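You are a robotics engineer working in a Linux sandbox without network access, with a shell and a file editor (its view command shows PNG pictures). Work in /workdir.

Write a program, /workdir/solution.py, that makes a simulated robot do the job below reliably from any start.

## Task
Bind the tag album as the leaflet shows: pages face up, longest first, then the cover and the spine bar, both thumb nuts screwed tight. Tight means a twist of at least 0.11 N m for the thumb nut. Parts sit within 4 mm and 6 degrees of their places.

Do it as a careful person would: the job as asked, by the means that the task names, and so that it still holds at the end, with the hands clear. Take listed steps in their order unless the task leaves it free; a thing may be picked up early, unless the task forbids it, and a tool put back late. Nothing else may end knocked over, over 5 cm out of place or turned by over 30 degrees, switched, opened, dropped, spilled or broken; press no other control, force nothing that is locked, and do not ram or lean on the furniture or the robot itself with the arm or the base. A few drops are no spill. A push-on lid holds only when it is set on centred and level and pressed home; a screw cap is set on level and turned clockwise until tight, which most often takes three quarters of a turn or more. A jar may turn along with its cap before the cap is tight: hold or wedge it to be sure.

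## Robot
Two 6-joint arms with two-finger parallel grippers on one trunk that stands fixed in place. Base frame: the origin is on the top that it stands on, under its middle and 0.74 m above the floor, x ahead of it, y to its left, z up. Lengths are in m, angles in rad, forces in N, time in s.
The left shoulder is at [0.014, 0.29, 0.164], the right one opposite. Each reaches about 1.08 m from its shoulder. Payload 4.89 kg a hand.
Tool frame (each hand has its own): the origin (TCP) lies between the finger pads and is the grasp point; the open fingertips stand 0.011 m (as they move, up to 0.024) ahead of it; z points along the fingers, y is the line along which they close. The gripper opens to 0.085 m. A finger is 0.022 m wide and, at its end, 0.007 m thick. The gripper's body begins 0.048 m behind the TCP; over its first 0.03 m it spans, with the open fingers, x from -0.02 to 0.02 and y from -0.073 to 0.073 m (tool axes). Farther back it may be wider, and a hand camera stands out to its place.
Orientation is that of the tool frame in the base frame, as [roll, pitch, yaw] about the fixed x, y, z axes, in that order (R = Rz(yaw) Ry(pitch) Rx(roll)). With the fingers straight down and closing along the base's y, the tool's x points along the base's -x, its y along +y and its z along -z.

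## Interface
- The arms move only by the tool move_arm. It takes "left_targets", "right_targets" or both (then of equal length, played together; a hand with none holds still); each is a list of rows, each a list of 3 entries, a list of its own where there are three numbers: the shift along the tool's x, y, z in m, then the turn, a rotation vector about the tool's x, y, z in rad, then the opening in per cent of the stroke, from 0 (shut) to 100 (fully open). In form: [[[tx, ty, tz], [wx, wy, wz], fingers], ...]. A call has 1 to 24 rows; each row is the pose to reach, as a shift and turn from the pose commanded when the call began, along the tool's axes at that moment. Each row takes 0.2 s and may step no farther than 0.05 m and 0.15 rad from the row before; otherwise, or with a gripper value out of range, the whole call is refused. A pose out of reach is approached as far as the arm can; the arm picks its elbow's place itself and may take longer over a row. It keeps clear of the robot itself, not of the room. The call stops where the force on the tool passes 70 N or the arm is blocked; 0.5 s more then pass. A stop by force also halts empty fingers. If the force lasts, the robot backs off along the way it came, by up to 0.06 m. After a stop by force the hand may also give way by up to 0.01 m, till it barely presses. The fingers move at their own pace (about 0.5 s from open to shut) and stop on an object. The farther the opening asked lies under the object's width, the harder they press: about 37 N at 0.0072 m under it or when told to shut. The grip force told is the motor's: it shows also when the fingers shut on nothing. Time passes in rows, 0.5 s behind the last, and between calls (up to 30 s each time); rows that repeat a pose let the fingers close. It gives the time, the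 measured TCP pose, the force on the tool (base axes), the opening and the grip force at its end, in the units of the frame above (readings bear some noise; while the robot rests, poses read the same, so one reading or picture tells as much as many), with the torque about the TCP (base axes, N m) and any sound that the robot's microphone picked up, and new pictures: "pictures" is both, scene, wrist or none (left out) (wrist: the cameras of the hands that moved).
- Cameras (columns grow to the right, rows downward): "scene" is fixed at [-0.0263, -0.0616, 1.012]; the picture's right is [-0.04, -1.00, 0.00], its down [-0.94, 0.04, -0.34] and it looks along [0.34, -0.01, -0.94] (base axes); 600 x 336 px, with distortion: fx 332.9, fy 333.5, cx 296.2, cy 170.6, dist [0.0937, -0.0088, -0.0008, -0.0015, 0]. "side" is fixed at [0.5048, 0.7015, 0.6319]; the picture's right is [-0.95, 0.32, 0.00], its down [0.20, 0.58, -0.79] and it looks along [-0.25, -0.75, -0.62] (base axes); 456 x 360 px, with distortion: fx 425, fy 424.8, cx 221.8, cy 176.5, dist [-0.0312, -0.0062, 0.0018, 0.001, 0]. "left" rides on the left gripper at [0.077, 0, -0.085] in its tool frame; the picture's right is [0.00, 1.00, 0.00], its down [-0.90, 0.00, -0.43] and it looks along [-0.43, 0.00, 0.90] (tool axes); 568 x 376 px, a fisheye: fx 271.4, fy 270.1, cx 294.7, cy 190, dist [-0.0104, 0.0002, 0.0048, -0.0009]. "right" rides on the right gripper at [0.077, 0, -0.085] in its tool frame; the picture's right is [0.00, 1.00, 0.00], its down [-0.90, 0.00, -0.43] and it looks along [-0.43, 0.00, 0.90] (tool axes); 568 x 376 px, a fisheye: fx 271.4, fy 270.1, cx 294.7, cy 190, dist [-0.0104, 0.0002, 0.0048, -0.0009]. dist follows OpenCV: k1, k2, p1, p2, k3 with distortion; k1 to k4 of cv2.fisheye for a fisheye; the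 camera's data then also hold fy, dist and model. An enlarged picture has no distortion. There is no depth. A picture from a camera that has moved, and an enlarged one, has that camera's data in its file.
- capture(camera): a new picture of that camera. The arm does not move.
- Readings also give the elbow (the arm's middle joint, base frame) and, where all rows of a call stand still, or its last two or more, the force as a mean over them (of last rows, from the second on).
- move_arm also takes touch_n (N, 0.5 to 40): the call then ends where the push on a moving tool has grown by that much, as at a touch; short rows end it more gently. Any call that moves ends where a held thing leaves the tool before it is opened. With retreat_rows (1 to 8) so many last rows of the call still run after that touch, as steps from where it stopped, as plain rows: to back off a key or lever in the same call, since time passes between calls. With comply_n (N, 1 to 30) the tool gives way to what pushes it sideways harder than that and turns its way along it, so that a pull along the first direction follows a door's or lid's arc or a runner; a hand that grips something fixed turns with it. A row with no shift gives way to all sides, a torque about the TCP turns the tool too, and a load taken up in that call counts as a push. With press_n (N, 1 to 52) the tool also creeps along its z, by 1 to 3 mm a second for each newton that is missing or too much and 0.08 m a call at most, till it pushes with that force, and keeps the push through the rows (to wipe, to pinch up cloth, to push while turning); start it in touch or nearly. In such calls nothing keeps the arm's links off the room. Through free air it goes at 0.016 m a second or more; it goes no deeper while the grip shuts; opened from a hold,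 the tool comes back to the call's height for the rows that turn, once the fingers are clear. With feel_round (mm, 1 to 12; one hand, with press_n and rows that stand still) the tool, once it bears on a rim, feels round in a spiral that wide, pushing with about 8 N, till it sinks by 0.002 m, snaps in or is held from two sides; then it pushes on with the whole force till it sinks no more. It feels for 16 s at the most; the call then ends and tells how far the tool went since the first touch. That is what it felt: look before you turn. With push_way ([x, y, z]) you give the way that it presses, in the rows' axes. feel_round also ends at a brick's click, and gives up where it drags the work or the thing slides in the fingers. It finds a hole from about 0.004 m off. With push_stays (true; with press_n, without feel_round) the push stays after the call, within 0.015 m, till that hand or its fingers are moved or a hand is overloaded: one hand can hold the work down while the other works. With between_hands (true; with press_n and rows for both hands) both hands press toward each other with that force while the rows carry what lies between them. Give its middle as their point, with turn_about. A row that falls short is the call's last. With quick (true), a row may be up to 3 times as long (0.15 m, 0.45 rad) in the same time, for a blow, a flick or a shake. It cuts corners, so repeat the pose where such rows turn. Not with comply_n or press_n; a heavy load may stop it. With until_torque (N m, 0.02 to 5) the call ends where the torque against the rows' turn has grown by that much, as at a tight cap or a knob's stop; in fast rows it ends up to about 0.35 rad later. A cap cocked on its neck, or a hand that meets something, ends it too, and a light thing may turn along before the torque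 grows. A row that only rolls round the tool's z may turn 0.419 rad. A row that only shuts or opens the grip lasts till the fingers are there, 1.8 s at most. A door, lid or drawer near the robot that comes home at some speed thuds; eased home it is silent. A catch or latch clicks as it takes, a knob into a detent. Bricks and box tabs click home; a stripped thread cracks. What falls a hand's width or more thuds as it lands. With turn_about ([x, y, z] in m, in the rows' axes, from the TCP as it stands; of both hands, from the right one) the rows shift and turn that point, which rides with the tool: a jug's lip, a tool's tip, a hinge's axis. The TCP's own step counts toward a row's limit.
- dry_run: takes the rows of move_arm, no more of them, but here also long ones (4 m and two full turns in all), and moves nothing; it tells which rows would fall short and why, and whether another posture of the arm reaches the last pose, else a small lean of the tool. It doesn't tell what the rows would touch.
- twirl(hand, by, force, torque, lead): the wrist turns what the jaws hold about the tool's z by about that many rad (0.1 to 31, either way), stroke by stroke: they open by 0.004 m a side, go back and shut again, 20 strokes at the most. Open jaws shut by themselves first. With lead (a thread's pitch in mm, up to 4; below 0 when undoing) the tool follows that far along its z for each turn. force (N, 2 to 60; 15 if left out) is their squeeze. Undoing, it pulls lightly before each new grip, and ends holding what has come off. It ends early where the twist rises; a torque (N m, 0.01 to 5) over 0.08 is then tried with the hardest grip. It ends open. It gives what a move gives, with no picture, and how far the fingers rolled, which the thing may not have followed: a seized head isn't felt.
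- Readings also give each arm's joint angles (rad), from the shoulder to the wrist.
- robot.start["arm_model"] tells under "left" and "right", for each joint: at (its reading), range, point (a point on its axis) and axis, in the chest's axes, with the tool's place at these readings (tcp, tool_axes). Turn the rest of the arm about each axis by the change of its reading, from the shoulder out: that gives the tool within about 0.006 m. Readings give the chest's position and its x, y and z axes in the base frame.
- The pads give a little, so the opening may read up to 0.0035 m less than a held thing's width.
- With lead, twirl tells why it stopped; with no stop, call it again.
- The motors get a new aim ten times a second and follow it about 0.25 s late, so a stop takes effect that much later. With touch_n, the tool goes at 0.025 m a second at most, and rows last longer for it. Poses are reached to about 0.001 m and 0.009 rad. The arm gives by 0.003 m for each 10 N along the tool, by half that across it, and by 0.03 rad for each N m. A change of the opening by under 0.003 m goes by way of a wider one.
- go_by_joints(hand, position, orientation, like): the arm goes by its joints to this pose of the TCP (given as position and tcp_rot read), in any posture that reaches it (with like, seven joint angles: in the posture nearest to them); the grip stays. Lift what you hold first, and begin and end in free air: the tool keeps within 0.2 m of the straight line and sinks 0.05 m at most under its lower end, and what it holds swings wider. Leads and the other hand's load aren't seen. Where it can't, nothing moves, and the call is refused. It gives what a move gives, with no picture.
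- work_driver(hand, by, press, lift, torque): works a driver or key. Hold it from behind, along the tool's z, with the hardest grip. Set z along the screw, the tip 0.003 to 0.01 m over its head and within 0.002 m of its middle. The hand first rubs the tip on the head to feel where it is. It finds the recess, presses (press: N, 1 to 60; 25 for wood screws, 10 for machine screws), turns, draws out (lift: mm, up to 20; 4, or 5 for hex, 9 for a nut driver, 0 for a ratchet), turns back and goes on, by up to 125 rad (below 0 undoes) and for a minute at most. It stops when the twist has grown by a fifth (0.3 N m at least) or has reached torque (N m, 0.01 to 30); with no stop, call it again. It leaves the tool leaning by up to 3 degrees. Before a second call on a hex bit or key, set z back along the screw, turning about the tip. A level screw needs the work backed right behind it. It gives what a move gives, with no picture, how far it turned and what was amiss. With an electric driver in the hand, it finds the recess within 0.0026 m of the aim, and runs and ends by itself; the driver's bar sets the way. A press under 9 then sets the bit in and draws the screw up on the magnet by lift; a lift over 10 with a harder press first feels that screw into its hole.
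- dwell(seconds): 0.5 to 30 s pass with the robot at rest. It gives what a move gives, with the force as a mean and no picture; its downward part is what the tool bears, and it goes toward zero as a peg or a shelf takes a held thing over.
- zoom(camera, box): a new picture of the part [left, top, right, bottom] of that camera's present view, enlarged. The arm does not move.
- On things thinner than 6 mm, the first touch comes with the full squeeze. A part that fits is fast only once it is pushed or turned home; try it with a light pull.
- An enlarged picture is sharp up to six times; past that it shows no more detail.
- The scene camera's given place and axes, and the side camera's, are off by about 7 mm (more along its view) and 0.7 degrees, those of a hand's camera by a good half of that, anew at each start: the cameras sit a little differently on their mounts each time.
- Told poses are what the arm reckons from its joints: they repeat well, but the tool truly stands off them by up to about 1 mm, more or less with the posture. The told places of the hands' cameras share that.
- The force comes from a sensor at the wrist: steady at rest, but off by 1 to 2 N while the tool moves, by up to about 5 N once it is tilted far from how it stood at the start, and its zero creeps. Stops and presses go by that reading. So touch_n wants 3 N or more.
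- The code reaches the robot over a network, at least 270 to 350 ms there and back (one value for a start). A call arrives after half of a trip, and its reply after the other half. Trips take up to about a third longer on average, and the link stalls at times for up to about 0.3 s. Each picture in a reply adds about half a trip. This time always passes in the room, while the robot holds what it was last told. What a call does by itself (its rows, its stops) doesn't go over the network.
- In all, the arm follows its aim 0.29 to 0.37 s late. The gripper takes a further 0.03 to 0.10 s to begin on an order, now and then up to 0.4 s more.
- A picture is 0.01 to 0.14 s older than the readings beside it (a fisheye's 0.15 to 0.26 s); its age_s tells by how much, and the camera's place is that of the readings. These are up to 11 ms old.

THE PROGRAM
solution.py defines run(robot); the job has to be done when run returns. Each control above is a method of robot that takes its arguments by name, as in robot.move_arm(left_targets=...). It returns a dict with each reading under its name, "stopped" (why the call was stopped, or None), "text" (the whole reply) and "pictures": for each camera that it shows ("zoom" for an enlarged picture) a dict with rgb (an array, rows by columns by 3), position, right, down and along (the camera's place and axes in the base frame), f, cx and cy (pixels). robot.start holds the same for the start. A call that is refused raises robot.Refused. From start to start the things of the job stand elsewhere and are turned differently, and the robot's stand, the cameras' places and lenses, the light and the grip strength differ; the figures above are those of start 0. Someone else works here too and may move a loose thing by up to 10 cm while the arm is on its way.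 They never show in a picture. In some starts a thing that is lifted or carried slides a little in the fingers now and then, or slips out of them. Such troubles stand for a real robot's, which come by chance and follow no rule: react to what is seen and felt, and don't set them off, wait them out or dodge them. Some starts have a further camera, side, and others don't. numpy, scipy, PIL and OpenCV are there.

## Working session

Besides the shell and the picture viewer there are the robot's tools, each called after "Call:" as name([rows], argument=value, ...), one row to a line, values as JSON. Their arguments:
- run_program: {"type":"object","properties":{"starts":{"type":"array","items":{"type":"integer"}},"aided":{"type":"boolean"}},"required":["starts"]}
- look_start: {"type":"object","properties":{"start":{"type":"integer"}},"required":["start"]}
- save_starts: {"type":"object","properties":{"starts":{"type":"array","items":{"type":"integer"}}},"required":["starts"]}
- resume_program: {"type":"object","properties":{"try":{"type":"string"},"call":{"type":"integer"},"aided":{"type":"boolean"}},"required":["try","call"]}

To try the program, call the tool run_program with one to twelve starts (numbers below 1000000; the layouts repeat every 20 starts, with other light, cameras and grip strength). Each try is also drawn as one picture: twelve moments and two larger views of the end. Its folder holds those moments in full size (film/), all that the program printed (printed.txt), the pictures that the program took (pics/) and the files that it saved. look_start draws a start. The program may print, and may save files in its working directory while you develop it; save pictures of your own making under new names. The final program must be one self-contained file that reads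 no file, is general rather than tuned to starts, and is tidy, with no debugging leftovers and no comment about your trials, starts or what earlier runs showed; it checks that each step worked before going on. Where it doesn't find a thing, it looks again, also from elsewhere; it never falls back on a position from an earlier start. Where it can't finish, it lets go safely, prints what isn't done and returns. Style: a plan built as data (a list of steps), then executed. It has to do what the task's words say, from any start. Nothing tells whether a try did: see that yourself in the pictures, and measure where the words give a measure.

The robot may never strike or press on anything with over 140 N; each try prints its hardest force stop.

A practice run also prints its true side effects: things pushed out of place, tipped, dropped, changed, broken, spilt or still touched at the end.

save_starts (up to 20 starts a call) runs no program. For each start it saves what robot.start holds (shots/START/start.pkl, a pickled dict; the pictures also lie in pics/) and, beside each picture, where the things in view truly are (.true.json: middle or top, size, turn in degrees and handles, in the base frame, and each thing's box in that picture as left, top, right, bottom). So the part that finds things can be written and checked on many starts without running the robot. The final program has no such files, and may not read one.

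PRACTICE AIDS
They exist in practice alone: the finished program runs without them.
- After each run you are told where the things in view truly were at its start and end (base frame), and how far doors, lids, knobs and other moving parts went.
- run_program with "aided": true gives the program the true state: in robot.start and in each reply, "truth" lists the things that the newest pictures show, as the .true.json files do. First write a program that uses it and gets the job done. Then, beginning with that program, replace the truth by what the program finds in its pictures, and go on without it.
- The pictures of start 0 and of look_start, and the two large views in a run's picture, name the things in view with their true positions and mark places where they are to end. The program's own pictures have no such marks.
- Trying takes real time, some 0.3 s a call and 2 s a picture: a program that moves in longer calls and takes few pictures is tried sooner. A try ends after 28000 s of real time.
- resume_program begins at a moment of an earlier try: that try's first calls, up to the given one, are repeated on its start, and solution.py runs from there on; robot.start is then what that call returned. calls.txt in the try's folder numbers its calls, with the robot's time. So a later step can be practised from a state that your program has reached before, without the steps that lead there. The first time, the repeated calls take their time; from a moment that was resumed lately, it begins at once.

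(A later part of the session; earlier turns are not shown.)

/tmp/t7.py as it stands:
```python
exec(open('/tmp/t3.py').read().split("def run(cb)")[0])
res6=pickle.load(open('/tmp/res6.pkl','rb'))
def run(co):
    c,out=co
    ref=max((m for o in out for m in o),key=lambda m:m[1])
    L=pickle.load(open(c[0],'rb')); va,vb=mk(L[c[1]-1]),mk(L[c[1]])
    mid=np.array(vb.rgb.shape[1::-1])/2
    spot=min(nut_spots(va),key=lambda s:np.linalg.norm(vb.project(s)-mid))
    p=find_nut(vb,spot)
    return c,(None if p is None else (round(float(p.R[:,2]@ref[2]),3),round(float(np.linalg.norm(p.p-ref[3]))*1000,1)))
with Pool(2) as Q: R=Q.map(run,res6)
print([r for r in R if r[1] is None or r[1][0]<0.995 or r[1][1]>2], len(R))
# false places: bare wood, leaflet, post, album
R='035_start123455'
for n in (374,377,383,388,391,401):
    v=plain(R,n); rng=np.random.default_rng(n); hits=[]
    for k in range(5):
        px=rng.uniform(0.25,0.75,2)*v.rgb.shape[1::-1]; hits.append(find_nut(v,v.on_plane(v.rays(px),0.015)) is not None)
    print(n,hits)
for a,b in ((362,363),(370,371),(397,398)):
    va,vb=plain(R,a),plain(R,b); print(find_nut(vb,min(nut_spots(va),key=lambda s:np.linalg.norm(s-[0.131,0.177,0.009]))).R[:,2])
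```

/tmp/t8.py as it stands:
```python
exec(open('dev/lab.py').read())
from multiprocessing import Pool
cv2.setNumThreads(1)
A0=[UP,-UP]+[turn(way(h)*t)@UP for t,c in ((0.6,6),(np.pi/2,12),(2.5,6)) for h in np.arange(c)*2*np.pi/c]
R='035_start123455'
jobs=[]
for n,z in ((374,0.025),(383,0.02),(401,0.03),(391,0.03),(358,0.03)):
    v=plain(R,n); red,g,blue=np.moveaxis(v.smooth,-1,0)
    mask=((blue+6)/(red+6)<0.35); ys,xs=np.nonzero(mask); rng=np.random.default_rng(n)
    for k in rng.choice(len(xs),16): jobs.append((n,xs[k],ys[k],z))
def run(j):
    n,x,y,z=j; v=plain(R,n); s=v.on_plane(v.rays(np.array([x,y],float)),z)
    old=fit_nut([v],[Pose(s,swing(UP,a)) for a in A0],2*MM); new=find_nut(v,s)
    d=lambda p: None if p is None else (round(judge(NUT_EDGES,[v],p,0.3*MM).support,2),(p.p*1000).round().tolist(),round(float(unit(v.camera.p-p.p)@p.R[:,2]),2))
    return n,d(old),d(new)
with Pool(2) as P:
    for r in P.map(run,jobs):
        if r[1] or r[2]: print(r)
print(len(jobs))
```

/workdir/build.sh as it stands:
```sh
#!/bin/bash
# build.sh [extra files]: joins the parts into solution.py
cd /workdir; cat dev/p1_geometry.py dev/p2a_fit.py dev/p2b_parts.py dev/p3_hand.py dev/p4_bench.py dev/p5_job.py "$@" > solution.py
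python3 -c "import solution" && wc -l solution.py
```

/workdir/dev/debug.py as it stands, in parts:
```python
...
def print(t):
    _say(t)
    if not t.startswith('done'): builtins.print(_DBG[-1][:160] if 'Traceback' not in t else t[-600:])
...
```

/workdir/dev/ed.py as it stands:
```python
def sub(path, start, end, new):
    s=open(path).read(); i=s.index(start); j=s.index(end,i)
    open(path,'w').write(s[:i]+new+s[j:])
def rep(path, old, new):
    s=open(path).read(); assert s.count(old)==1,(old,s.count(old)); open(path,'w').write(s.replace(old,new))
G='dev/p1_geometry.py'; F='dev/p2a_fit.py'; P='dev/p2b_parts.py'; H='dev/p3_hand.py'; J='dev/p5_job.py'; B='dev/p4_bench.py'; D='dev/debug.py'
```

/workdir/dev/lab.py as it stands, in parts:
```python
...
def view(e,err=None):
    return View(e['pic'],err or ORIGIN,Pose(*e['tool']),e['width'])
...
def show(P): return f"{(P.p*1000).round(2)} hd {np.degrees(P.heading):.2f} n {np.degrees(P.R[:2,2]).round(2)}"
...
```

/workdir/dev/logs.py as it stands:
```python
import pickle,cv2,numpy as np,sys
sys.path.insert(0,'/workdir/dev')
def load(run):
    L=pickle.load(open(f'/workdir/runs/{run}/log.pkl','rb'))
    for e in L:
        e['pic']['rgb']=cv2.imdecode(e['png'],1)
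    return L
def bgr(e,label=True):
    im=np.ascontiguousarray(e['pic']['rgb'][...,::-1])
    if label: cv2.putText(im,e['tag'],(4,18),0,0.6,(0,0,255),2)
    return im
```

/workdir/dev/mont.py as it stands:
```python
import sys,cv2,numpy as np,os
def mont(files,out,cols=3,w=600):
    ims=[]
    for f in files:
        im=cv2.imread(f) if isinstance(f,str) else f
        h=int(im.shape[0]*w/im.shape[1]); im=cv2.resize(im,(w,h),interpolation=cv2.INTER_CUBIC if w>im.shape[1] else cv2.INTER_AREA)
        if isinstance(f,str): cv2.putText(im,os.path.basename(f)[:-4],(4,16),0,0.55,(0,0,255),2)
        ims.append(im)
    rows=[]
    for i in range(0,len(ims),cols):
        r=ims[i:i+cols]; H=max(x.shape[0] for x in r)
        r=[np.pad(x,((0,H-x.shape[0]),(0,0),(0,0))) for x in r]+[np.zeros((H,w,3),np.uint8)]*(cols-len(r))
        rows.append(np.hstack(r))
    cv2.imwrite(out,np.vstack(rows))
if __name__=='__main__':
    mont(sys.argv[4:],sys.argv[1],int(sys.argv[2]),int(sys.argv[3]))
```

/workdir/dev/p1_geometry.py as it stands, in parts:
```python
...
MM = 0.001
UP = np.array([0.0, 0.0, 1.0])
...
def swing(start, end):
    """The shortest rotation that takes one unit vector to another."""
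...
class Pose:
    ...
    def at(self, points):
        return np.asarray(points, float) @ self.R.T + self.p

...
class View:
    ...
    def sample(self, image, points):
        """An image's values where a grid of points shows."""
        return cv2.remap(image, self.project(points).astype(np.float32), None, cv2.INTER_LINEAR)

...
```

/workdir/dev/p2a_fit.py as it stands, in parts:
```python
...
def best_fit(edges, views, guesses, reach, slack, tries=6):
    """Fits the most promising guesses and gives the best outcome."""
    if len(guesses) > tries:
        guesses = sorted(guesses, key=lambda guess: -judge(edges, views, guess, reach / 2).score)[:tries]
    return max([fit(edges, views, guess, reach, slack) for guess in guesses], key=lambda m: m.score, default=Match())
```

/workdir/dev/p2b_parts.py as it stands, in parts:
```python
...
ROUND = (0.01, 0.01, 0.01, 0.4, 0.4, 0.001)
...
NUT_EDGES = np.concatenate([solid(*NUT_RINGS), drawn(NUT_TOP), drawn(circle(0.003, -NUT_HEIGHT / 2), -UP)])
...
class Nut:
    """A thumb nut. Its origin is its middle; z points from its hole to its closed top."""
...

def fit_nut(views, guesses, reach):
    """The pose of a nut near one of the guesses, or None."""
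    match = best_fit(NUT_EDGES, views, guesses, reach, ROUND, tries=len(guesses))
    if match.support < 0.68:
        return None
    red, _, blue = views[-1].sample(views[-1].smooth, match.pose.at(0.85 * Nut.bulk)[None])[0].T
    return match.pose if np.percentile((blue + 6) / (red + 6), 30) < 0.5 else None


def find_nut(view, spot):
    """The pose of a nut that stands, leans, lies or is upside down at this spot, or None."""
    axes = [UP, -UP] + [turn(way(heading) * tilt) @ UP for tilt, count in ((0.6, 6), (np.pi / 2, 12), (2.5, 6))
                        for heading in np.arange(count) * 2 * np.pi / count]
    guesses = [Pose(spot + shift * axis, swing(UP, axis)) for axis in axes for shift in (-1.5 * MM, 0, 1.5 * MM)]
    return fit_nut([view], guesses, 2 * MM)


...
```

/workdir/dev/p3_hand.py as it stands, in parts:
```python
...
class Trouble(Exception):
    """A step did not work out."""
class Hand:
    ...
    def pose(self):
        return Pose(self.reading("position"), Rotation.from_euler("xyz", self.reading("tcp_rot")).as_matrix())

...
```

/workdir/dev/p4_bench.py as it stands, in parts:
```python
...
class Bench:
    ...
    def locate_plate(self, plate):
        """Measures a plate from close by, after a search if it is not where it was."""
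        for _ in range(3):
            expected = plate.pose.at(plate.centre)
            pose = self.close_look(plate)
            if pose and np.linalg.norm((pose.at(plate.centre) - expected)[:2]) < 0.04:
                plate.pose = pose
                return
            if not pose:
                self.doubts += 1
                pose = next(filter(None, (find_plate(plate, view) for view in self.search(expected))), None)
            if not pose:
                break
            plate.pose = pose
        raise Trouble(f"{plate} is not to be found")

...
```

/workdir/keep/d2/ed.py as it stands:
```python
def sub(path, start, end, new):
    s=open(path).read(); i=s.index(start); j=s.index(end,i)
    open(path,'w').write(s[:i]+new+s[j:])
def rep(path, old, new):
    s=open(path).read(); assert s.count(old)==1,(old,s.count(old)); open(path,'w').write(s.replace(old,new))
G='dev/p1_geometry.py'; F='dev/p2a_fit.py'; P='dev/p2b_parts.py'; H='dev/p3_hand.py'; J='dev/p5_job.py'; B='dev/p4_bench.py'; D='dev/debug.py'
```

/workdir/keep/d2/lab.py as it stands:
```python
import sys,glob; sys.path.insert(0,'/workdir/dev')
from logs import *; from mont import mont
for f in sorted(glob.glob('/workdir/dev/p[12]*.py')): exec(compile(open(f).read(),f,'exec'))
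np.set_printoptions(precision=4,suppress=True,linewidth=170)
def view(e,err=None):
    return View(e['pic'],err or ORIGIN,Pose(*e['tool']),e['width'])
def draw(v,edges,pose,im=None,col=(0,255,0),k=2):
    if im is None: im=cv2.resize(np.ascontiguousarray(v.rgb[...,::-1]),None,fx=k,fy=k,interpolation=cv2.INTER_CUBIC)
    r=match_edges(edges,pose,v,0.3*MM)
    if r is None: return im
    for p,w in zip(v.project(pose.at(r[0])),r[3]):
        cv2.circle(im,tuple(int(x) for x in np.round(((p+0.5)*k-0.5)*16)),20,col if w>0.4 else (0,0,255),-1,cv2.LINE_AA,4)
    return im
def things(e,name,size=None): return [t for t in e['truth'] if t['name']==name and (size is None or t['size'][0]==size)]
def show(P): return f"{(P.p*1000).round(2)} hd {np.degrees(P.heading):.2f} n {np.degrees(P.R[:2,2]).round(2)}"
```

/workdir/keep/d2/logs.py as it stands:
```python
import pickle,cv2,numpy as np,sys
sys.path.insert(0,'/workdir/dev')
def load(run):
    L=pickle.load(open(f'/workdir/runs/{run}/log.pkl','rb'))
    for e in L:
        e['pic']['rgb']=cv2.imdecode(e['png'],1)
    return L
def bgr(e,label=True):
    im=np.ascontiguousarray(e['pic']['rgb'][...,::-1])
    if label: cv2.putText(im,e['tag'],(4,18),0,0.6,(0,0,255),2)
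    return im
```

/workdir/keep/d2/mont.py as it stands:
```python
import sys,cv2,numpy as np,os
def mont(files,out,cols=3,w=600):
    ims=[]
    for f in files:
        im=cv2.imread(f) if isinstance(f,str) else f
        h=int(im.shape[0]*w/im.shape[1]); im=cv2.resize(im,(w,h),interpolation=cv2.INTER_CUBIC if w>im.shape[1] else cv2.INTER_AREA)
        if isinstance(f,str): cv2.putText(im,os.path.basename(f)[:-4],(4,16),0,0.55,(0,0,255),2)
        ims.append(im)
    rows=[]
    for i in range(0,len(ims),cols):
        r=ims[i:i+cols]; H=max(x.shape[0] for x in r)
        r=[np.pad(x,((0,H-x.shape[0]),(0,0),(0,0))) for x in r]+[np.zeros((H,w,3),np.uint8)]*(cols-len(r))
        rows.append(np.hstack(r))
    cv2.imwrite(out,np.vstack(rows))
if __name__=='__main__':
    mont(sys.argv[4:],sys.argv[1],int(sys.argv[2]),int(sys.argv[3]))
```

```bash
cd /workdir && cat > /tmp/t9.py <<'EOF'
exec(open('dev/lab.py').read())
L=load('036_start10255')
print(len(L), L[58].keys())
ims=[]
for n in (58,59,64,65,70,71,76,77,82,83,88,89,94,95,100,101,106,107):
    e=L[n]; v=view(e,Pose(*e['err']))
    spot=np.array([0.076,0.087,0.005])
    m=best_fit(NUT_EDGES,[v],[Pose(spot+s*UP,swing(UP,-UP)) for s in (-0.001,0,0.001)],2*MM,ROUND)
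    r,g,b=v.sample(v.smooth,m.pose.at(0.85*Nut.bulk)[None])[0].T
    q=(b+6)/(r+6)
    print(n,round(m.support,2),np.percentile(q,[5,10,20,30,50]).round(2),np.percentile(r,[10,30,50,90]).round(),np.percentile(g,[10,30,50,90]).round(),np.percentile(b,[10,30,50,90]).round())
    ims.append(cv2.resize(bgr(e,False),(300,260)))
cv2.imwrite('/tmp/m.png',np.vstack([np.hstack(ims[i:i+6]) for i in (0,6,12)]))
EOF
python3 /tmp/t9.py
```

```text
108 dict_keys(['tag', 'hand', 'pic', 'png', 'tool', 'truth', 'width', 'err'])
58 0.9 [0.32 0.32 0.33 0.33 0.33] [ 83.  85. 104. 118.] [69. 73. 86. 98.] [29. 32. 33. 40.]
59 0.83 [0.54 0.56 0.61 0.7  0.84] [226. 251. 251. 252.] [218. 254. 254. 254.] [136. 168. 200. 248.]
64 0.92 [0.16 0.31 0.32 0.32 0.32] [ 82.  84.  95. 107.] [66. 72. 79. 88.] [22. 28. 30. 47.]
65 0.85 [0.6  0.66 0.73 0.8  0.94] [238. 254. 254. 255.] [228. 254. 254. 255.] [165. 200. 236. 254.]
70 0.92 [0.14 0.29 0.31 0.31 0.32] [76. 79. 80. 89.] [61. 64. 65. 76.] [17. 20. 21. 49.]
71 0.88 [0.45 0.5  0.56 0.63 0.77] [236. 254. 254. 254.] [221. 252. 254. 254.] [125. 159. 188. 245.]
76 0.91 [0.15 0.32 0.33 0.33 0.33] [ 79.  81. 114. 142.] [ 68.  72.  94. 116.] [32. 35. 39. 47.]
77 0.87 [0.54 0.6  0.66 0.72 0.87] [228. 254. 254. 254.] [213. 254. 254. 254.] [149. 178. 213. 254.]
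82 0.92 [0.11 0.3  0.3  0.31 0.32] [70. 73. 75. 79.] [57. 59. 61. 69.] [18. 18. 19. 45.]
83 0.88 [0.42 0.48 0.54 0.61 0.74] [233. 253. 253. 254.] [213. 249. 254. 254.] [119. 152. 177. 238.]
88 0.92 [0.13 0.32 0.32 0.32 0.33] [ 79.  81.  91. 108.] [68. 72. 76. 89.] [24. 28. 31. 43.]
89 0.87 [0.55 0.64 0.71 0.78 0.92] [233. 254. 254. 254.] [211. 254. 254. 255.] [159. 187. 231. 254.]
94 0.91 [0.14 0.31 0.32 0.32 0.32] [ 79.  84.  93. 104.] [63. 72. 78. 86.] [20. 27. 29. 46.]
95 0.85 [0.61 0.66 0.73 0.8  0.95] [241. 254. 254. 254.] [227. 254. 254. 255.] [167. 197. 238. 254.]
100 0.92 [0.14 0.27 0.3  0.31 0.31] [71. 73. 75. 82.] [57. 59. 61. 71.] [14. 18. 19. 44.]
101 0.89 [0.46 0.56 0.63 0.7  0.84] [250. 254. 254. 254.] [220. 254. 254. 254.] [139. 175. 203. 254.]
106 0.91 [0.12 0.33 0.33 0.33 0.33] [ 83.  86. 121. 150.] [ 70.  76. 100. 123.] [34. 38. 41. 49.]
107 0.86 [0.57 0.61 0.67 0.74 0.89] [231. 254. 254. 254.] [220. 254. 254. 254.] [153. 184. 219. 254.]
```

View /tmp/m.png

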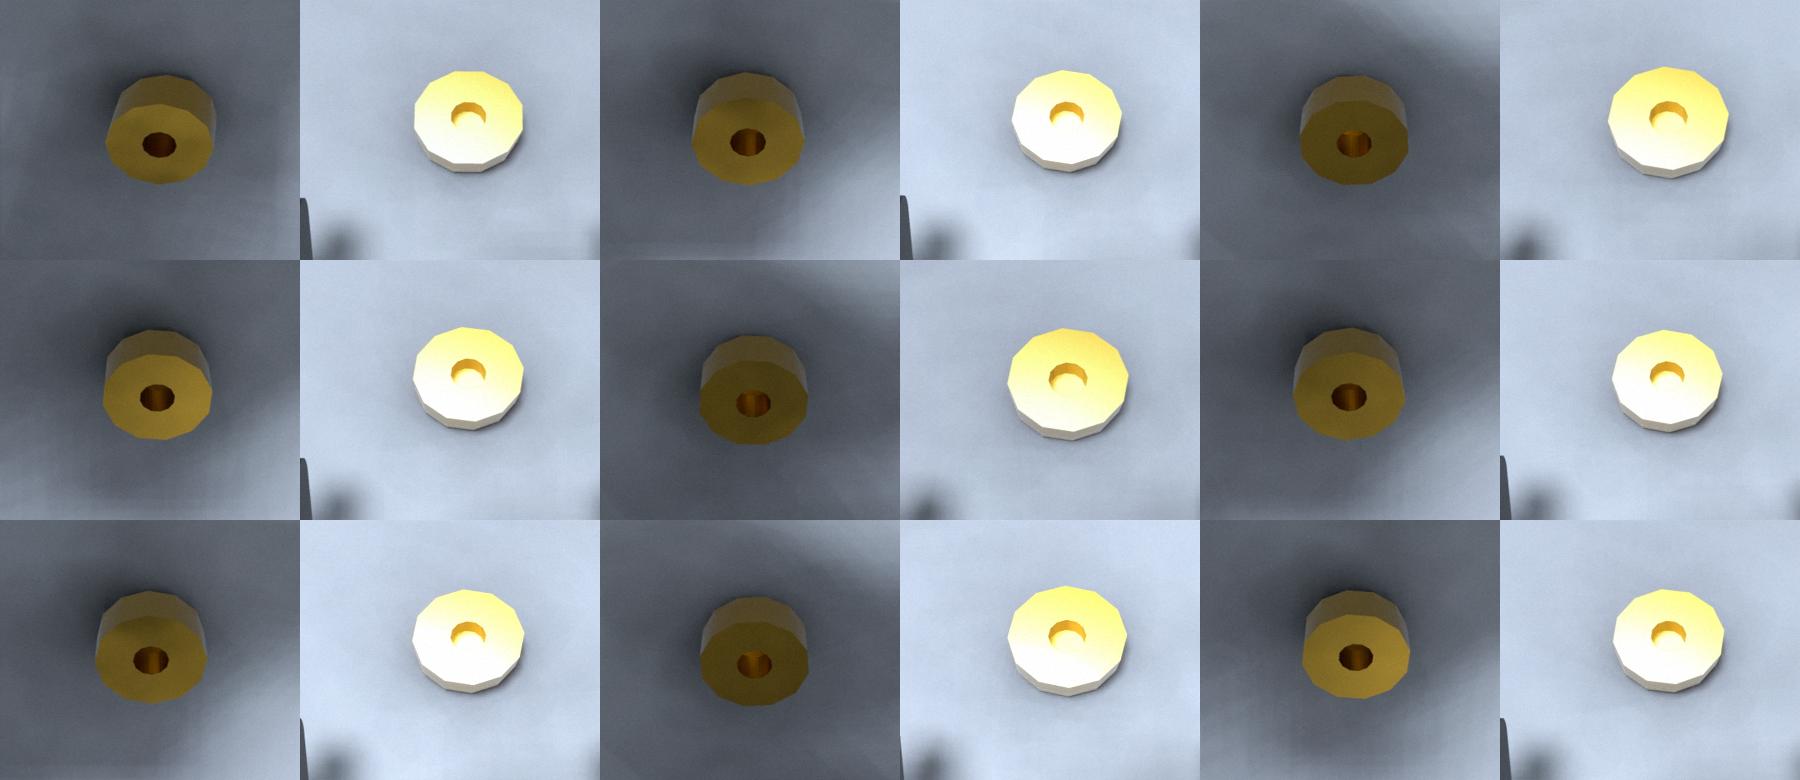

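```bash
cd /workdir && python3 - <<'EOF'
exec(open('dev/ed.py').read())
sub(P,'def fit_nut(','def find_nut(','''def looks_golden(view, pose):
    """Whether a nut in this pose would have the colour of brass, which pales where it is overexposed."""
    red, _, blue = view.sample(view.smooth, pose.at(0.85 * Nut.bulk)[None])[0].T
    return np.mean((blue + 6) / (red + 6) < np.where(red > 245, 0.85, 0.5)) > 0.3


def fit_nut(views, guesses, reach):
    """The pose of a nut near one of the guesses, or None."""
    match = best_fit(NUT_EDGES, views, guesses, reach, ROUND, tries=len(guesses))
    return match.pose if match.support >= 0.68 and any(looks_golden(view, match.pose) for view in views) else None


''')
EOF
grep -n "def looks_golden" -A 20 dev/p2b_parts.py; cat dev/debug.py; cat dev/x_save.py
cat > /tmp/t10.py <<'EOF'
exec(open('dev/lab.py').read())
L=load('036_start10255')
for n in (59,65,71,77,83,89,95,101,107):
    a,b=(view(L[k],Pose(*L[k]['err'])) for k in (n-1,n))
    p=find_nut(a,np.array([0.076,0.087,0.007]))
    q=fit_nut([a,b],[p],2*MM); r=find_nut(b,p.p)
    print(n,show(p),'|',q and show(q),q and round(q.R[:,2]@p.R[:,2],4),'|',r and show(r), r and r.R[2,2].round(2))
EOF
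python3 /tmp/t10.py; grep -n "" runs/036_start10255/calls.txt | sed -n 225,275p | cut -c1-150
```

```text
232:def looks_golden(view, pose):
233-    """Whether a nut in this pose would have the colour of brass, which pales where it is overexposed."""
234-    red, _, blue = view.sample(view.smooth, pose.at(0.85 * Nut.bulk)[None])[0].T
235-    return np.mean((blue + 6) / (red + 6) < np.where(red > 245, 0.85, 0.5)) > 0.3
236-
237-
238-def fit_nut(views, guesses, reach):
239-    """The pose of a nut near one of the guesses, or None."""
240-    match = best_fit(NUT_EDGES, views, guesses, reach, ROUND, tries=len(guesses))
241-    return match.pose if match.support >= 0.68 and any(looks_golden(view, match.pose) for view in views) else None
242-
243-
244-def find_nut(view, spot):
245-    """The pose of a nut that stands, leans, lies or is upside down at this spot, or None."""
246-    axes = [UP, -UP] + [turn(way(heading) * tilt) @ UP for tilt, count in ((0.6, 6), (np.pi / 2, 12), (2.5, 6))
247-                        for heading in np.arange(count) * 2 * np.pi / count]
248-    guesses = [Pose(spot + shift * axis, swing(UP, axis)) for axis in axes for shift in (-1.5 * MM, 0, 1.5 * MM)]
249-    return fit_nut([view], guesses, 2 * MM)
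250-
251-
252-def camera_error(views, poses, keys):


# ======== development only ========
import pickle, traceback, time as _time
np.set_printoptions(precision=4, suppress=True, linewidth=200)
_LOG = []; _R = {}; _CAP = 2600
def _show(P):
    return 'None' if P is None else f"{(P.p*1000).round(1)} hd {np.degrees(P.heading):.1f} tilt {np.degrees(P.tilt):.1f}"
import builtins
_DBG = []
def _say(*a): _DBG.append(f"[{_R.get('L',{}).get('clock',0):.0f}s #{_R.get('n',0)}] " + ' '.join(map(str, a)))
def print(t):
    _say(t)
    if not t.startswith('done'): builtins.print(_DBG[-1][:160] if 'Traceback' not in t else t[-600:])
_call = Hand.call
def _c(self, control, **kw):
    _R['L'] = self.readings; _R['n'] = _R.get('n', 0) + 1
    if self.readings.get('clock', 0) > _CAP: raise RuntimeError('time cap')
    r = _call(self, control, **kw)
    if f'{self.name}_torque' in r and control in ('move_arm', 'dwell'): _R.setdefault('tq', []).append((r[f'{self.name}_torque'][2], r[f'{self.name}_gripper_force']))
    if r.get('stopped'): _say('STOP', control, r['stopped'][:110].replace('the force on the tool changed by as much as was asked; the commanded pose now', 'TOUCH'), self.pose.p, 'w', self.width)
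    for l in r['text'].split('\n'):
        if 'sound' in l or 'heard' in l or 'thud' in l: _say('SOUND', l[:150])
    return r
Hand.call = _c
_look = Hand.look
def _l(self, points, margin):
    v = _look(self, points, margin)
    import inspect
    tag = '/'.join(f.function for f in inspect.stack()[1:4][::-1])
    _LOG.append(dict(tag=f"{len(_LOG)} {tag}", hand=self.name, pic={k: x for k, x in v.data.items() if k != 'rgb'}, png=cv2.imencode('.png', v.rgb)[1], tool=(v.tool.p, v.tool.R),
                     truth=self.readings.get('truth'), width=self.width, err=(self.camera_error.p, self.camera_error.R)))
    return v
Hand.look = _l
def _truth(name, near):
    T = [t for t in (_R['L'].get('truth') or []) if t['name'] in name]
    if not T or near is None: return ''
    t = min(T, key=lambda t: np.linalg.norm(np.array(t['centre']) - near))
    return f"err {((near - t['centre'])*1000).round(1)} true yaw {t['yaw']} tilt {t['tilt']}"
_bf = best_fit
def best_fit(*a, **k):
    _R['m'] = _bf(*a, **k); return _R['m']
_fp = find_plate
def find_plate(plate, view, guesses=()):
    P = _fp(plate, view, guesses)
    _say(f'pic{len(_LOG)-1}', plate, _show(P), f"sup {_R['m'].support:.2f}", _truth(('album page', 'album cover', 'spine bar'), P and P.at(plate.centre))); return P
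_fn = fit_nut
def fit_nut(views, guesses, reach):
    P = _fn(views, guesses, reach)
    _say(f'pic{len(_LOG)-1} nut', _show(P), f"sup {_R['m'].support:.2f}", _truth(('thumb nut',), P and P.p)); return P
_ce = camera_error
def camera_error(*a):
    e, m = _ce(*a); _say('calib', len(a[0]), (e.p*1000).round(2), np.degrees(rotvec(e.R)).round(2), f'misfit {m*1000:.2f}'); return e, m
def _wrap(cls, name, after=None):
    f = getattr(cls, name)
    def g(self, *a, **k):
        r = f(self, *a, **k)
        _say(name, after(self, r) if after else ''); return r
    setattr(cls, name, g)
_wrap(Bench, 'view_album', lambda s, r: f"back {_show(s.back)} sup {_R['m'].support:.2f}")
_wrap(Bench, 'grip', lambda s, r: f"tcp {_show(s.hand.pose)} w {s.hand.width} F {s.hand.reading('gripper_force')} held {_show(s.held)}")
_wrap(Bench, 'let_go', lambda s, r: f"tcp {_show(s.hand.pose)} held {_show(s.held)}")
_wrap(Bench, 'carry', lambda s, r: f"tcp {_show(s.hand.pose)}")
_wrap(Job, 'measure_back', lambda s, r: str([(str(p), p.colour is not None and p.colour.round(2).tolist()) for p in s.plates]) + f' far {s.far_limit:.3f}')
_wrap(Hand, 'wrench', lambda s, r: f'{r:.3f} readings {[t for t, f in _R.get("tq", [])[-16:]]} F {_R["tq"][-2][1]}')
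_wrap(Bench, 'change_hands', lambda s, r: s.hand.name)
_wrap(Bench, 'note_nuts', lambda s, r: str([(n.pose.p*1000).round().tolist() for n in s.nuts]))
_wrap(Bench, 'stand_nut_up')
_wrap(Bench, 'put_plate_back')
_wrap(Job, 'feel_top', lambda s, r: r)
_wrap(Job, 'settle')
_wrap(Job, 'turn_over')
_wrap(Job, 'feel_for_hole')
_wrap(Job, 'check_post', lambda s, r: _show(r))
_wrap(Hand, 'twirl', lambda s, r: f"{r} rolled {s.readings.get('fingers rolled')} strokes {s.readings.get('strokes')} tcp {_show(s.pose)}")
_ch = Bench.choose
def _choose(self, options, *a, **k):
    n = [0]; f = Hand.reaches
    def g(h, *p): n[0] += 1; return f(h, *p)
    Hand.reaches = g
    try: r = _ch(self, options, *a, **k)
    finally: Hand.reaches = f
    _R['n'] += n[0]
    if n[0] != 1 or not r: _say('choose: tried', n[0], r and _show(r[-1]))
    return r
Bench.choose = _choose
_run = run
def run(robot):
    try: _run(robot)
    except Exception: print(traceback.format_exc())
    finally: pickle.dump(_LOG, open('log.pkl', 'wb')); open('dbg.txt', 'w').write('\n'.join(_DBG)); builtins.print('last:', _DBG[-1][:100])

def _save(job):
    pickle.dump(dict(back=(job.back.p, job.back.R), far=job.far_limit, nuts=[n.pose.p for n in job.nuts], hand=job.hand.name,
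                     hands={h.name: (h.camera_error.p, h.camera_error.R, h.back_height, h.base) for h in (job.hand, job.other)},
                     plates=[(p.kind, p.length, p.lip, p.colour, p.pose.p, p.pose.R, p.home.p, p.home.R) for p in job.plates]), open('state.pkl', 'wb'))
PLAN.insert(14, ('save', _save, ()))
_g = Bench.grip
def _grip(self, thing, grasp, *a):
    _say('try grip', _show(grasp), 'thing', _show(thing.pose), 'y.axis', round(float(grasp.R[:, 1] @ thing.pose.R[:, 2]), 2)); return _g(self, thing, grasp, *a)
Bench.grip = _grip
59 [75.69 86.51  5.38] hd -0.34 n [0.96 2.56] | [75.9  87.44  7.15] hd -0.33 n [-0.05 -1.19] 0.9977 | [75.62 87.27  5.17] hd 0.00 n [ 0.36 -0.99] -1.0
65 [76.04 86.68  5.14] hd 0.01 n [-0.74  1.96] | [75.62 87.5   7.18] hd 0.01 n [-0.82 -0.43] 0.9991 | [75.25 87.29  5.22] hd 0.00 n [-1.33  0.06] -1.0
71 [75.04 86.69  4.95] hd -0.02 n [1.64 1.22] | [75.38 87.03  6.28] hd -0.03 n [-2.61 -1.96] 0.9957 | [74.2  86.35  3.87] hd -3.53 n [-8.84 -7.21] -0.98
77 [76.01 86.91  4.96] hd 0.91 n [-1.44  2.09] | [75.5  87.54  6.51] hd 0.90 n [-1.11  0.58] 0.9996 | [75.39 87.57  5.16] hd 0.00 n [-1.38  0.24] -1.0
83 [75.05 86.53  5.07] hd -0.02 n [1.64 1.17] | [75.51 86.98  6.64] hd -0.06 n [-3.17 -2.44] 0.9945 | [74.34 86.34  3.45] hd -3.47 n [-8.36 -6.92] -0.98
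89 [76.06 86.67  5.03] hd 0.53 n [-1.42  1.97] | [75.55 87.53  7.19] hd 0.53 n [-0.81 -0.49] 0.999 | [75.3  87.37  5.27] hd 0.00 n [-0.86 -0.08] -1.0
95 [76.09 86.58  4.96] hd 0.01 n [-0.74  1.97] | [75.63 87.53  7.27] hd 0.01 n [-0.85 -0.41] 0.9991 | [75.33 87.36  5.42] hd 0.00 n [-1.09  0.05] -1.0
101 [74.96 86.74  5.02] hd -0.02 n [1.63 1.33] | [75.65 87.36  7.1 ] hd -0.00 n [-0.77 -0.45] 0.9986 | [74.05 86.35  3.64] hd -3.42 n [-8.48 -7.99] -0.98
107 [76.12 86.78  5.02] hd 0.02 n [-1.22  1.84] | [75.44 87.49  7.  ] hd 0.01 n [-0.89  0.03] 0.9995 | [75.2  87.44  5.34] hd 0.00 n [-1.45  0.11] -1.0
225:225 342.3 s zoom
226:226 344.4 s move_arm
227:227 347.5 s move_arm
228:228 348.7 s move_arm
229:229 350.0 s move_arm
230:230 353.4 s move_arm
231:231 354.5 s move_arm
232:232 355.9 s move_arm
233:233 356.3 s zoom
234:234 356.9 s zoom
235:235 357.4 s dry_run
236:236 359.6 s move_arm
237:237 360.0 s zoom
238:238 360.5 s zoom
239:239 362.0 s dry_run
240:240 363.5 s move_arm
241:241 364.9 s move_arm
242:242 365.2 s zoom
243:243 367.2 s move_arm
244:244 368.6 s move_arm
245:245 370.6 s move_arm
246:246 372.3 s move_arm
247:247 372.6 s dry_run
248:248 374.9 s move_arm
249:249 376.6 s move_arm
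250:250 377.9 s move_arm
251:251 380.1 s move_arm
252:252 380.4 s zoom
253:253 382.1 s move_arm
254:254 382.5 s zoom
255:255 383.1 s zoom
256:256 383.7 s dry_run
257:257 385.9 s move_arm
258:258 386.2 s zoom
259:259 386.8 s zoom
260:260 388.0 s dry_run
261:261 388.4 s dry_run
262:262 388.7 s dry_run
263:263 389.1 s dry_run
264:264 394.6 s move_arm
265:265 396.2 s move_arm
266:266 396.5 s zoom
267:267 399.1 s move_arm
268:268 400.5 s move_arm
269:269 401.7 s move_arm
270:270 406.6 s move_arm
271:271 406.9 s zoom
272:272 408.6 s move_arm
273:273 408.9 s zoom
274:274 409.5 s zoom
275:275 410.1 s dry_run
```

```bash
cd /workdir && grep -n "#2[3-6][0-9]\]" runs/036_start10255/dbg.txt | cut -c1-190; python3 - <<'EOF'
import re,pickle
s=open('/tmp/x_load.py').read()
S=pickle.load(open('/workdir/runs/036_start10255/state.pkl','rb')); print(S['hand'],S['nuts'])
EOF
```

```text
99:[353s #230] STOP move_arm stopped in row 12 (right hand): TOUCH  [0.2758 0.1434 0.0655] w 0.0064
100:[354s #231] feel_top 0.0655
101:[354s #231] done: put the spine bar on
102:[354s #231] done: save
103:[356s #233] view_album back [275.8 168.4  13.4] hd 90.1 tilt 0.0 sup 0.83
104:[356s #234] pic50 nut None sup 0.28 
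105:[356s #234] check_post None
106:[360s #238] pic52 nut [ 96.3 104.9   6.8] hd 0.0 tilt 0.7 sup 0.84 
107:[365s #242] pic53 nut [ 96.3 104.9   6.8] hd 0.0 tilt 0.7 sup 0.85 
108:[367s #243] try grip [ 96.3 104.9  27.3] hd 105.1 tilt 180.0 thing [ 96.3 104.9   6.8] hd 0.0 tilt 0.7 y.axis -0.0
109:[372s #246] grip tcp [ 96.3 104.7  27.1] hd 105.2 tilt 179.8 w 0.0172 F 20.6 held [ 0.2 -0.  20.3] hd 105.2 tilt 179.3
110:[375s #248] STOP move_arm stopped in row 3 (right hand): the held thing left the tool; the commanded pose is now the measured one [0.0964 0.1039 0.059 ] w 0.0112
111:[375s #248] trouble (screw the first nut tight): the part slipped out of the fingers
112:[377s #249] let_go tcp [ 96.4 103.9  59. ] hd 105.2 tilt 179.7 held [ 0.2 -0.  20.3] hd 105.2 tilt 179.3
113:[380s #252] view_album back [275.4 168.5  13.4] hd 90.0 tilt 0.0 sup 0.82
114:[382s #254] view_album back [275.5 168.4  13.4] hd 90.1 tilt 0.0 sup 0.80
115:[382s #255] pic56 nut None sup 0.28 
116:[382s #255] check_post None
117:[386s #259] pic58 nut [75.7 86.5  5.4] hd 119.2 tilt 177.5 sup 0.90 
118:[386s #263] choose: tried 4 [85.6 95.2 25.1] hd -138.6 tilt 139.9
119:[396s #266] pic59 nut None sup 0.83 
120:[396s #266] pic59 nut None sup 0.85 
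121:[396s #266] trouble (screw the first nut tight): the nut is no longer where it was
right [array([0.09772645, 0.10579205, 0.007     ]), array([0.13219452, 0.17672558, 0.007     ]), array([ 0.48709342, -0.31472803,  0.055     ]), array([ 0.29507752, -0.04193077,  0.04655831])]
```

```bash
cd /workdir && cat > /tmp/mkload.py <<'EOF'
import re,sys,pickle
s=open('/tmp/x_load.py').read()
raw=open(f'/workdir/runs/{sys.argv[1]}/state.pkl','rb').read()
s=re.sub(r"fromhex\('[0-9a-f]+'\)",f"fromhex('{raw.hex()}')",s)
open('/tmp/x_load2.py','w').write(s)
EOF
python3 /tmp/mkload.py 036_start10255 && ./build.sh dev/debug.py /tmp/x_load2.py && tail -3 solution.py | cut -c1-150
```

```text
1777 solution.py
    job.plates = [Plate(k, l, lip, c, Pose(p, R), Pose(hp, hR)) for k, l, lip, c, p, R, hp, hR in _S['plates']]
    job.stacked = 8
PLAN[:] = [('load', _load, ()), ('nut', Job.set_nut_on, (POSTS[0],))]
```

Call:
resume_program(try="036_start10255", call=253)

```text
start 10255: the program ran to its end; ended at 482 s after 75 calls; force stops 0; side effects: none; picture: runs/037_start10255/film.png
truly, at the start (base frame, m): album page middle [0.205, -0.12, 0.019], turned -90.0 degrees; album page middle [0.305, 0.31, 0.019], turned -90.0 degrees; album page middle [0.405, -0.12, 0.019], turned -90.0 degrees; album page middle [0.205, 0.31, 0.019], turned -90.0 degrees; album page middle [0.305, -0.12, 0.019], turned -90.0 degrees; album page middle [0.405, 0.31, 0.019], turned -90.0 degrees; album cover middle [0.39, 0.095, 0.019], turned -90.0 degrees; spine bar middle [0.195, 0.145, 0.019], turned 0.0 degrees; thumb nut middle [0.131, 0.177, 0.009], turned -131.0 degrees; thumb nut middle [0.095, 0.105, 0.007], turned 31.0 degrees; tag album leaflet middle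 [0.57, 0.095, 0.133], turned -90.0 degrees; green paper pad middle [0.585, -0.25, 0.008], turned -90.0 degrees; white paper pad middle [0.585, 0.44, 0.015], turned -91.0 degrees; orange paper pad middle [0.585, -0.42, 0.013], turned -89.0 degrees; blue paper pad middle [0.585, 0.61, 0.011], turned -91.0 degrees; tag album board middle [0.305, 0.095, 0.009], turned -90.0 degrees
truly, at the end (base frame, m): album page middle [0.276, 0.1, 0.016], turned -89.0 degrees; album page middle [0.276, 0.105, 0.02], turned -90.0 degrees; album page middle [0.276, 0.111, 0.024], turned -90.0 degrees; album page middle [0.277, 0.116, 0.028], turned -89.0 degrees; album page middle [0.276, 0.121, 0.032], turned -90.0 degrees; album page middle [0.276, 0.126, 0.036], turned -90.0 degrees; album cover middle [0.275, 0.131, 0.04], turned -90.0 degrees; spine bar middle [0.275, 0.169, 0.044], turned -90.0 degrees; thumb nut middle [0.131, 0.177, 0.009], turned -131.0 degrees; thumb nut middle [0.293, 0.169, 0.058], turned -108.0 degrees; album back middle [0.275, 0.096, 0.031], turned -90.0 degrees; tag album board middle [0.305, 0.095, 0.009], turned -90.0 degrees; tag album leaflet middle [0.57, 0.095, 0.133], turned -90.0 degrees
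last: [481s #75] done: nut
```

```bash
cd /workdir && cut -c1-180 runs/037_start10255/dbg.txt
```

```text
[384s #1] done: load
[385s #4] view_album back [275.6 168.5  13.4] hd 90.0 tilt 0.0 sup 0.79
[385s #5] pic1 nut None sup 0.28 
[385s #5] check_post None
[389s #9] pic3 nut [75.6 86.4  5.2] hd -0.0 tilt 177.6 sup 0.90 
[389s #14] choose: tried 5 [86.4 93.9 25. ] hd -145.4 tilt 139.9
[400s #17] pic4 nut [75.8 87.4  7. ] hd -0.0 tilt 179.1 sup 0.84 
[402s #18] try grip [86.6 94.9 26.7] hd -145.4 tilt 139.9 thing [75.8 87.4  7. ] hd -0.0 tilt 179.1 y.axis -0.01
[407s #21] grip tcp [86.8 95.4 26.7] hd -145.4 tilt 139.6 w 0.0168 F 28.7 held [-2.4 -0.2 23.9] hd -137.9 tilt 39.7
[414s #24] carry tcp [390.8 197.6  63.3] hd 90.0 tilt 155.5
[416s #25] STOP move_arm stopped in row 8 (right hand): TOUCH l [0.3902 0.1975 0.0395] w 0.0168
[418s #26] let_go tcp [390.3 197.4  39.5] hd 90.3 tilt 155.4 held [-2.4 -0.2 23.9] hd -137.9 tilt 39.7
[419s #27] stand_nut_up 
[423s #30] view_album back [275.7 168.2  13.4] hd 90.0 tilt 0.0 sup 0.82
[423s #31] pic6 nut None sup 0.28 
[423s #31] check_post None
[427s #35] pic8 nut [389.8 189.8  15.1] hd 3.9 tilt 89.7 sup 0.86 
[433s #39] pic9 nut [389.9 190.3  16.3] hd 3.9 tilt 89.8 sup 0.87 
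[435s #40] try grip [390.8 177.1  34.2] hd 93.9 tilt 139.9 thing [389.9 190.3  16.3] hd 3.9 tilt 89.8 y.axis 0.0
[440s #43] grip tcp [390.8 177.   33.7] hd 93.8 tilt 139.9 w 0.0172 F 32.7 held [-1.   0.  21.9] hd 89.9 tilt 130.3
[445s #46] carry tcp [390.5 195.3  61.8] hd 90.0 tilt 155.3
[448s #47] STOP move_arm stopped in row 8 (right hand): TOUCH l [0.3905 0.1957 0.0376] w 0.0172
[449s #48] let_go tcp [390.6 195.8  37.7] hd 90.0 tilt 155.3 held [-1.   0.  21.9] hd 89.9 tilt 130.3
[451s #49] stand_nut_up 
[454s #52] view_album back [275.9 168.6  13.4] hd 90.0 tilt 0.0 sup 0.82
[454s #53] pic11 nut None sup 0.28 
[454s #53] check_post None
[457s #57] pic13 nut [392.5 188.1  14.1] hd -0.0 tilt 0.4 sup 0.81 
[461s #60] pic14 nut [392.4 188.4  14.7] hd -0.0 tilt 0.4 sup 0.79 
[463s #61] try grip [392.4 188.4  35.2] hd 90.0 tilt 180.0 thing [392.4 188.4  14.7] hd -0.0 tilt 0.4 y.axis -0.01
[468s #64] grip tcp [392.7 188.4  35.1] hd 90.0 tilt 179.9 w 0.0172 F 20.5 held [-0.1 -0.3 20.4] hd 90.0 tilt 179.5
[472s #67] carry tcp [294.4 168.7  85.4] hd 90.0 tilt 180.0
[472s #68] pic15 nut [294.9 168.8  64.9] hd 0.0 tilt 1.8 sup 0.77 
[476s #70] STOP move_arm stopped in row 6 (right hand): TOUCH l [0.2931 0.1683 0.0775] w 0.0176
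[478s #71] let_go tcp [292.9 169.2  77.6] hd 90.1 tilt 179.9 held [ 0.1  0.5 20.5] hd 90.0 tilt 178.2
[481s #74] view_album back [275.9 168.3  13.4] hd 90.0 tilt 0.0 sup 0.86
[481s #75] pic17 nut [294.1 168.2  57.1] hd 90.0 tilt 0.6 sup 0.74 
[481s #75] check_post [294.1 168.2  57.1] hd 90.0 tilt 0.6
[481s #75] done: nut
```

```bash
cd /workdir && python3 - <<'EOF'
exec(open('dev/ed.py').read())
rep(J,'''                self.doubts += 1
                raise Trouble("the nut is no longer where it was")''','''                self.doubts += 1
                self.tried.append(poses[-1])
                raise Trouble("the nut is no longer where it was")''')
EOF
time python3 /tmp/t7.py; time python3 /tmp/t8.py
```

```text
25
[] 123
374 [False, False, False, False, False]
377 [False, False, False, False, False]
383 [False, False, False, False, False]
388 [False, False, False, False, False]
391 [False, False, False, False, False]
401 [False, False, False, False, False]
[-0.7662  0.6425  0.0042]
[-0.7653  0.6437  0.0042]
[-0.7662  0.6426  0.0044]
(374, (0.74, [297.0, 47.0, 28.0], 0.0), (0.73, [297.0, 47.0, 29.0], -0.0))
(374, (0.69, [297.0, 48.0, 29.0], 0.02), (0.73, [297.0, 47.0, 28.0], 0.02))
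(383, None, (0.69, [494.0, -69.0, 29.0], 0.06))
(383, (0.72, [495.0, -61.0, 28.0], -0.06), (0.72, [495.0, -61.0, 28.0], -0.06))
(383, (0.68, [496.0, -61.0, 25.0], -0.03), (0.74, [495.0, -61.0, 28.0], -0.06))
(383, None, (0.71, [495.0, -61.0, 26.0], 0.04))
(383, (0.69, [494.0, -54.0, 29.0], 0.06), (0.73, [494.0, -61.0, 29.0], -0.03))
(401, None, (0.76, [296.0, 162.0, 45.0], 0.86))
(401, (0.76, [296.0, 162.0, 46.0], 0.86), (0.76, [296.0, 162.0, 46.0], 0.87))
(391, (0.68, [296.0, 150.0, 30.0], 0.36), (0.68, [296.0, 150.0, 30.0], 0.36))
(391, (0.68, [296.0, 150.0, 30.0], 0.35), (0.68, [296.0, 150.0, 30.0], 0.35))
(358, (0.7, [294.0, 67.0, 39.0], 0.04), (0.7, [294.0, 67.0, 39.0], 0.04))
(358, (0.76, [296.0, 163.0, 46.0], 0.97), (0.76, [296.0, 163.0, 46.0], 0.97))
80
real	0m59.568s
user	1m38.242s
sys	0m2.100s

real	0m26.066s
user	0m50.536s
sys	0m0.262s
```

```bash
cd /workdir && sed "s#exec(open('dev/lab.py').read())#exec(open('dev/lab.py').read().replace('/workdir/dev/p[12]','/workdir/keep/d8/p[12]'))#" /tmp/t8.py > /tmp/t8b.py && python3 /tmp/t8b.py | wc -l; python3 /tmp/t8.py | wc -l; python3 dev/mont.py /tmp/m.png 3 500 runs/035_start123455/pics/{401,391,358}_zoom.png
```

```text
14
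14
```

View /tmp/m.png

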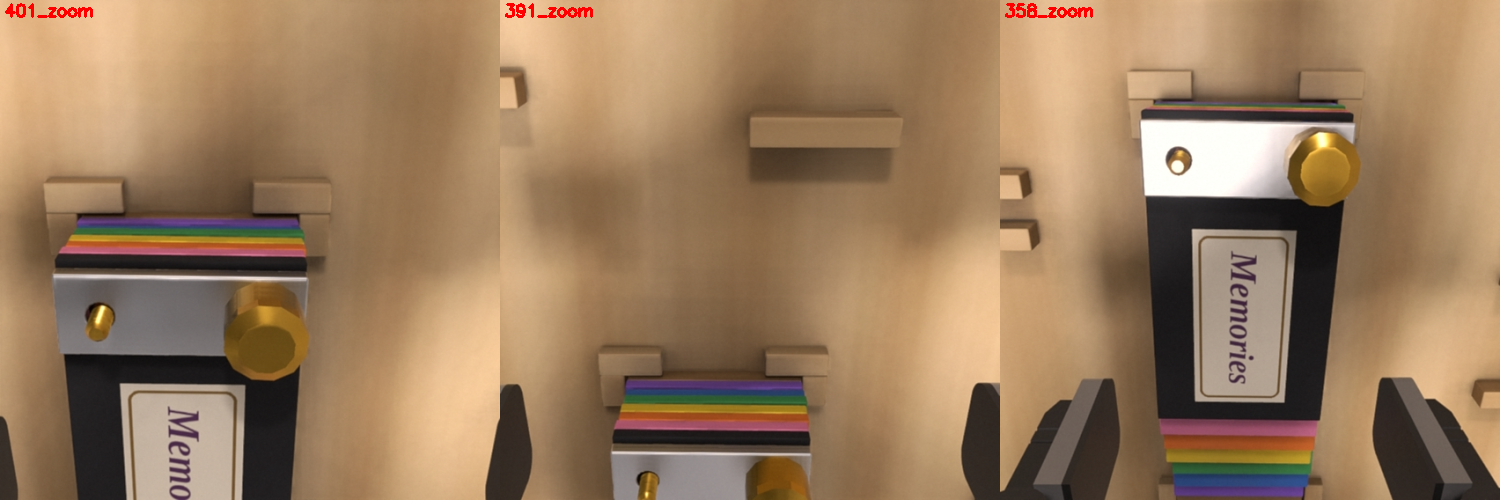

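```bash
cd /workdir && ./build.sh && awk 'length>120' solution.py; python3 -c "import ast;ast.parse(open('solution.py').read())"; python3 -m pyflakes solution.py 2>/dev/null; rm -rf keep/d8 && mkdir keep/d8 && cp dev/p*.py keep/d8/ && cp solution.py keep/solution_038.py && md5sum solution.py; diff keep/solution_033.py solution.py
```

```text
1667 solution.py
a98730f6d43079b6daae99fbdc4b78bd  solution.py
273c273,274
<     facing = np.einsum("nfk,nk->nf", edges[:, 2:] @ pose.R.T, view.camera.p - points) > 0
---
>     least = np.where(edges[:, 3].any(axis=1, keepdims=True), 0, 0.15)     # a drawn line does not show edge-on
>     facing = np.einsum("nfk,nk->nf", edges[:, 2:] @ pose.R.T, unit(view.camera.p - points)) > least
567a569,574
> def looks_golden(view, pose):
>     """Whether a nut in this pose would have the colour of brass, which pales where it is overexposed."""
>     red, _, blue = view.sample(view.smooth, pose.at(0.85 * Nut.bulk)[None])[0].T
>     return np.mean((blue + 6) / (red + 6) < np.where(red > 245, 0.85, 0.5)) > 0.3
> 
> 
571,574c578
<     if match.support < 0.68:
<         return None
<     red, _, blue = views[-1].sample(views[-1].smooth, match.pose.at(0.85 * Nut.bulk)[None])[0].T
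<     return match.pose if np.percentile((blue + 6) / (red + 6), 30) < 0.5 else None
---
>     return match.pose if match.support >= 0.68 and any(looks_golden(view, match.pose) for view in views) else None
581c585,586
<     return fit_nut([view], [Pose(spot, swing(UP, axis)) for axis in axes], 2 * MM)
---
>     guesses = [Pose(spot + shift * axis, swing(UP, axis)) for axis in axes for shift in (-1.5 * MM, 0, 1.5 * MM)]
>     return fit_nut([view], guesses, 2 * MM)
1078a1084
>             self.doubts += bool(spots)
1509a1516
>                 self.tried.append(poses[-1])
```

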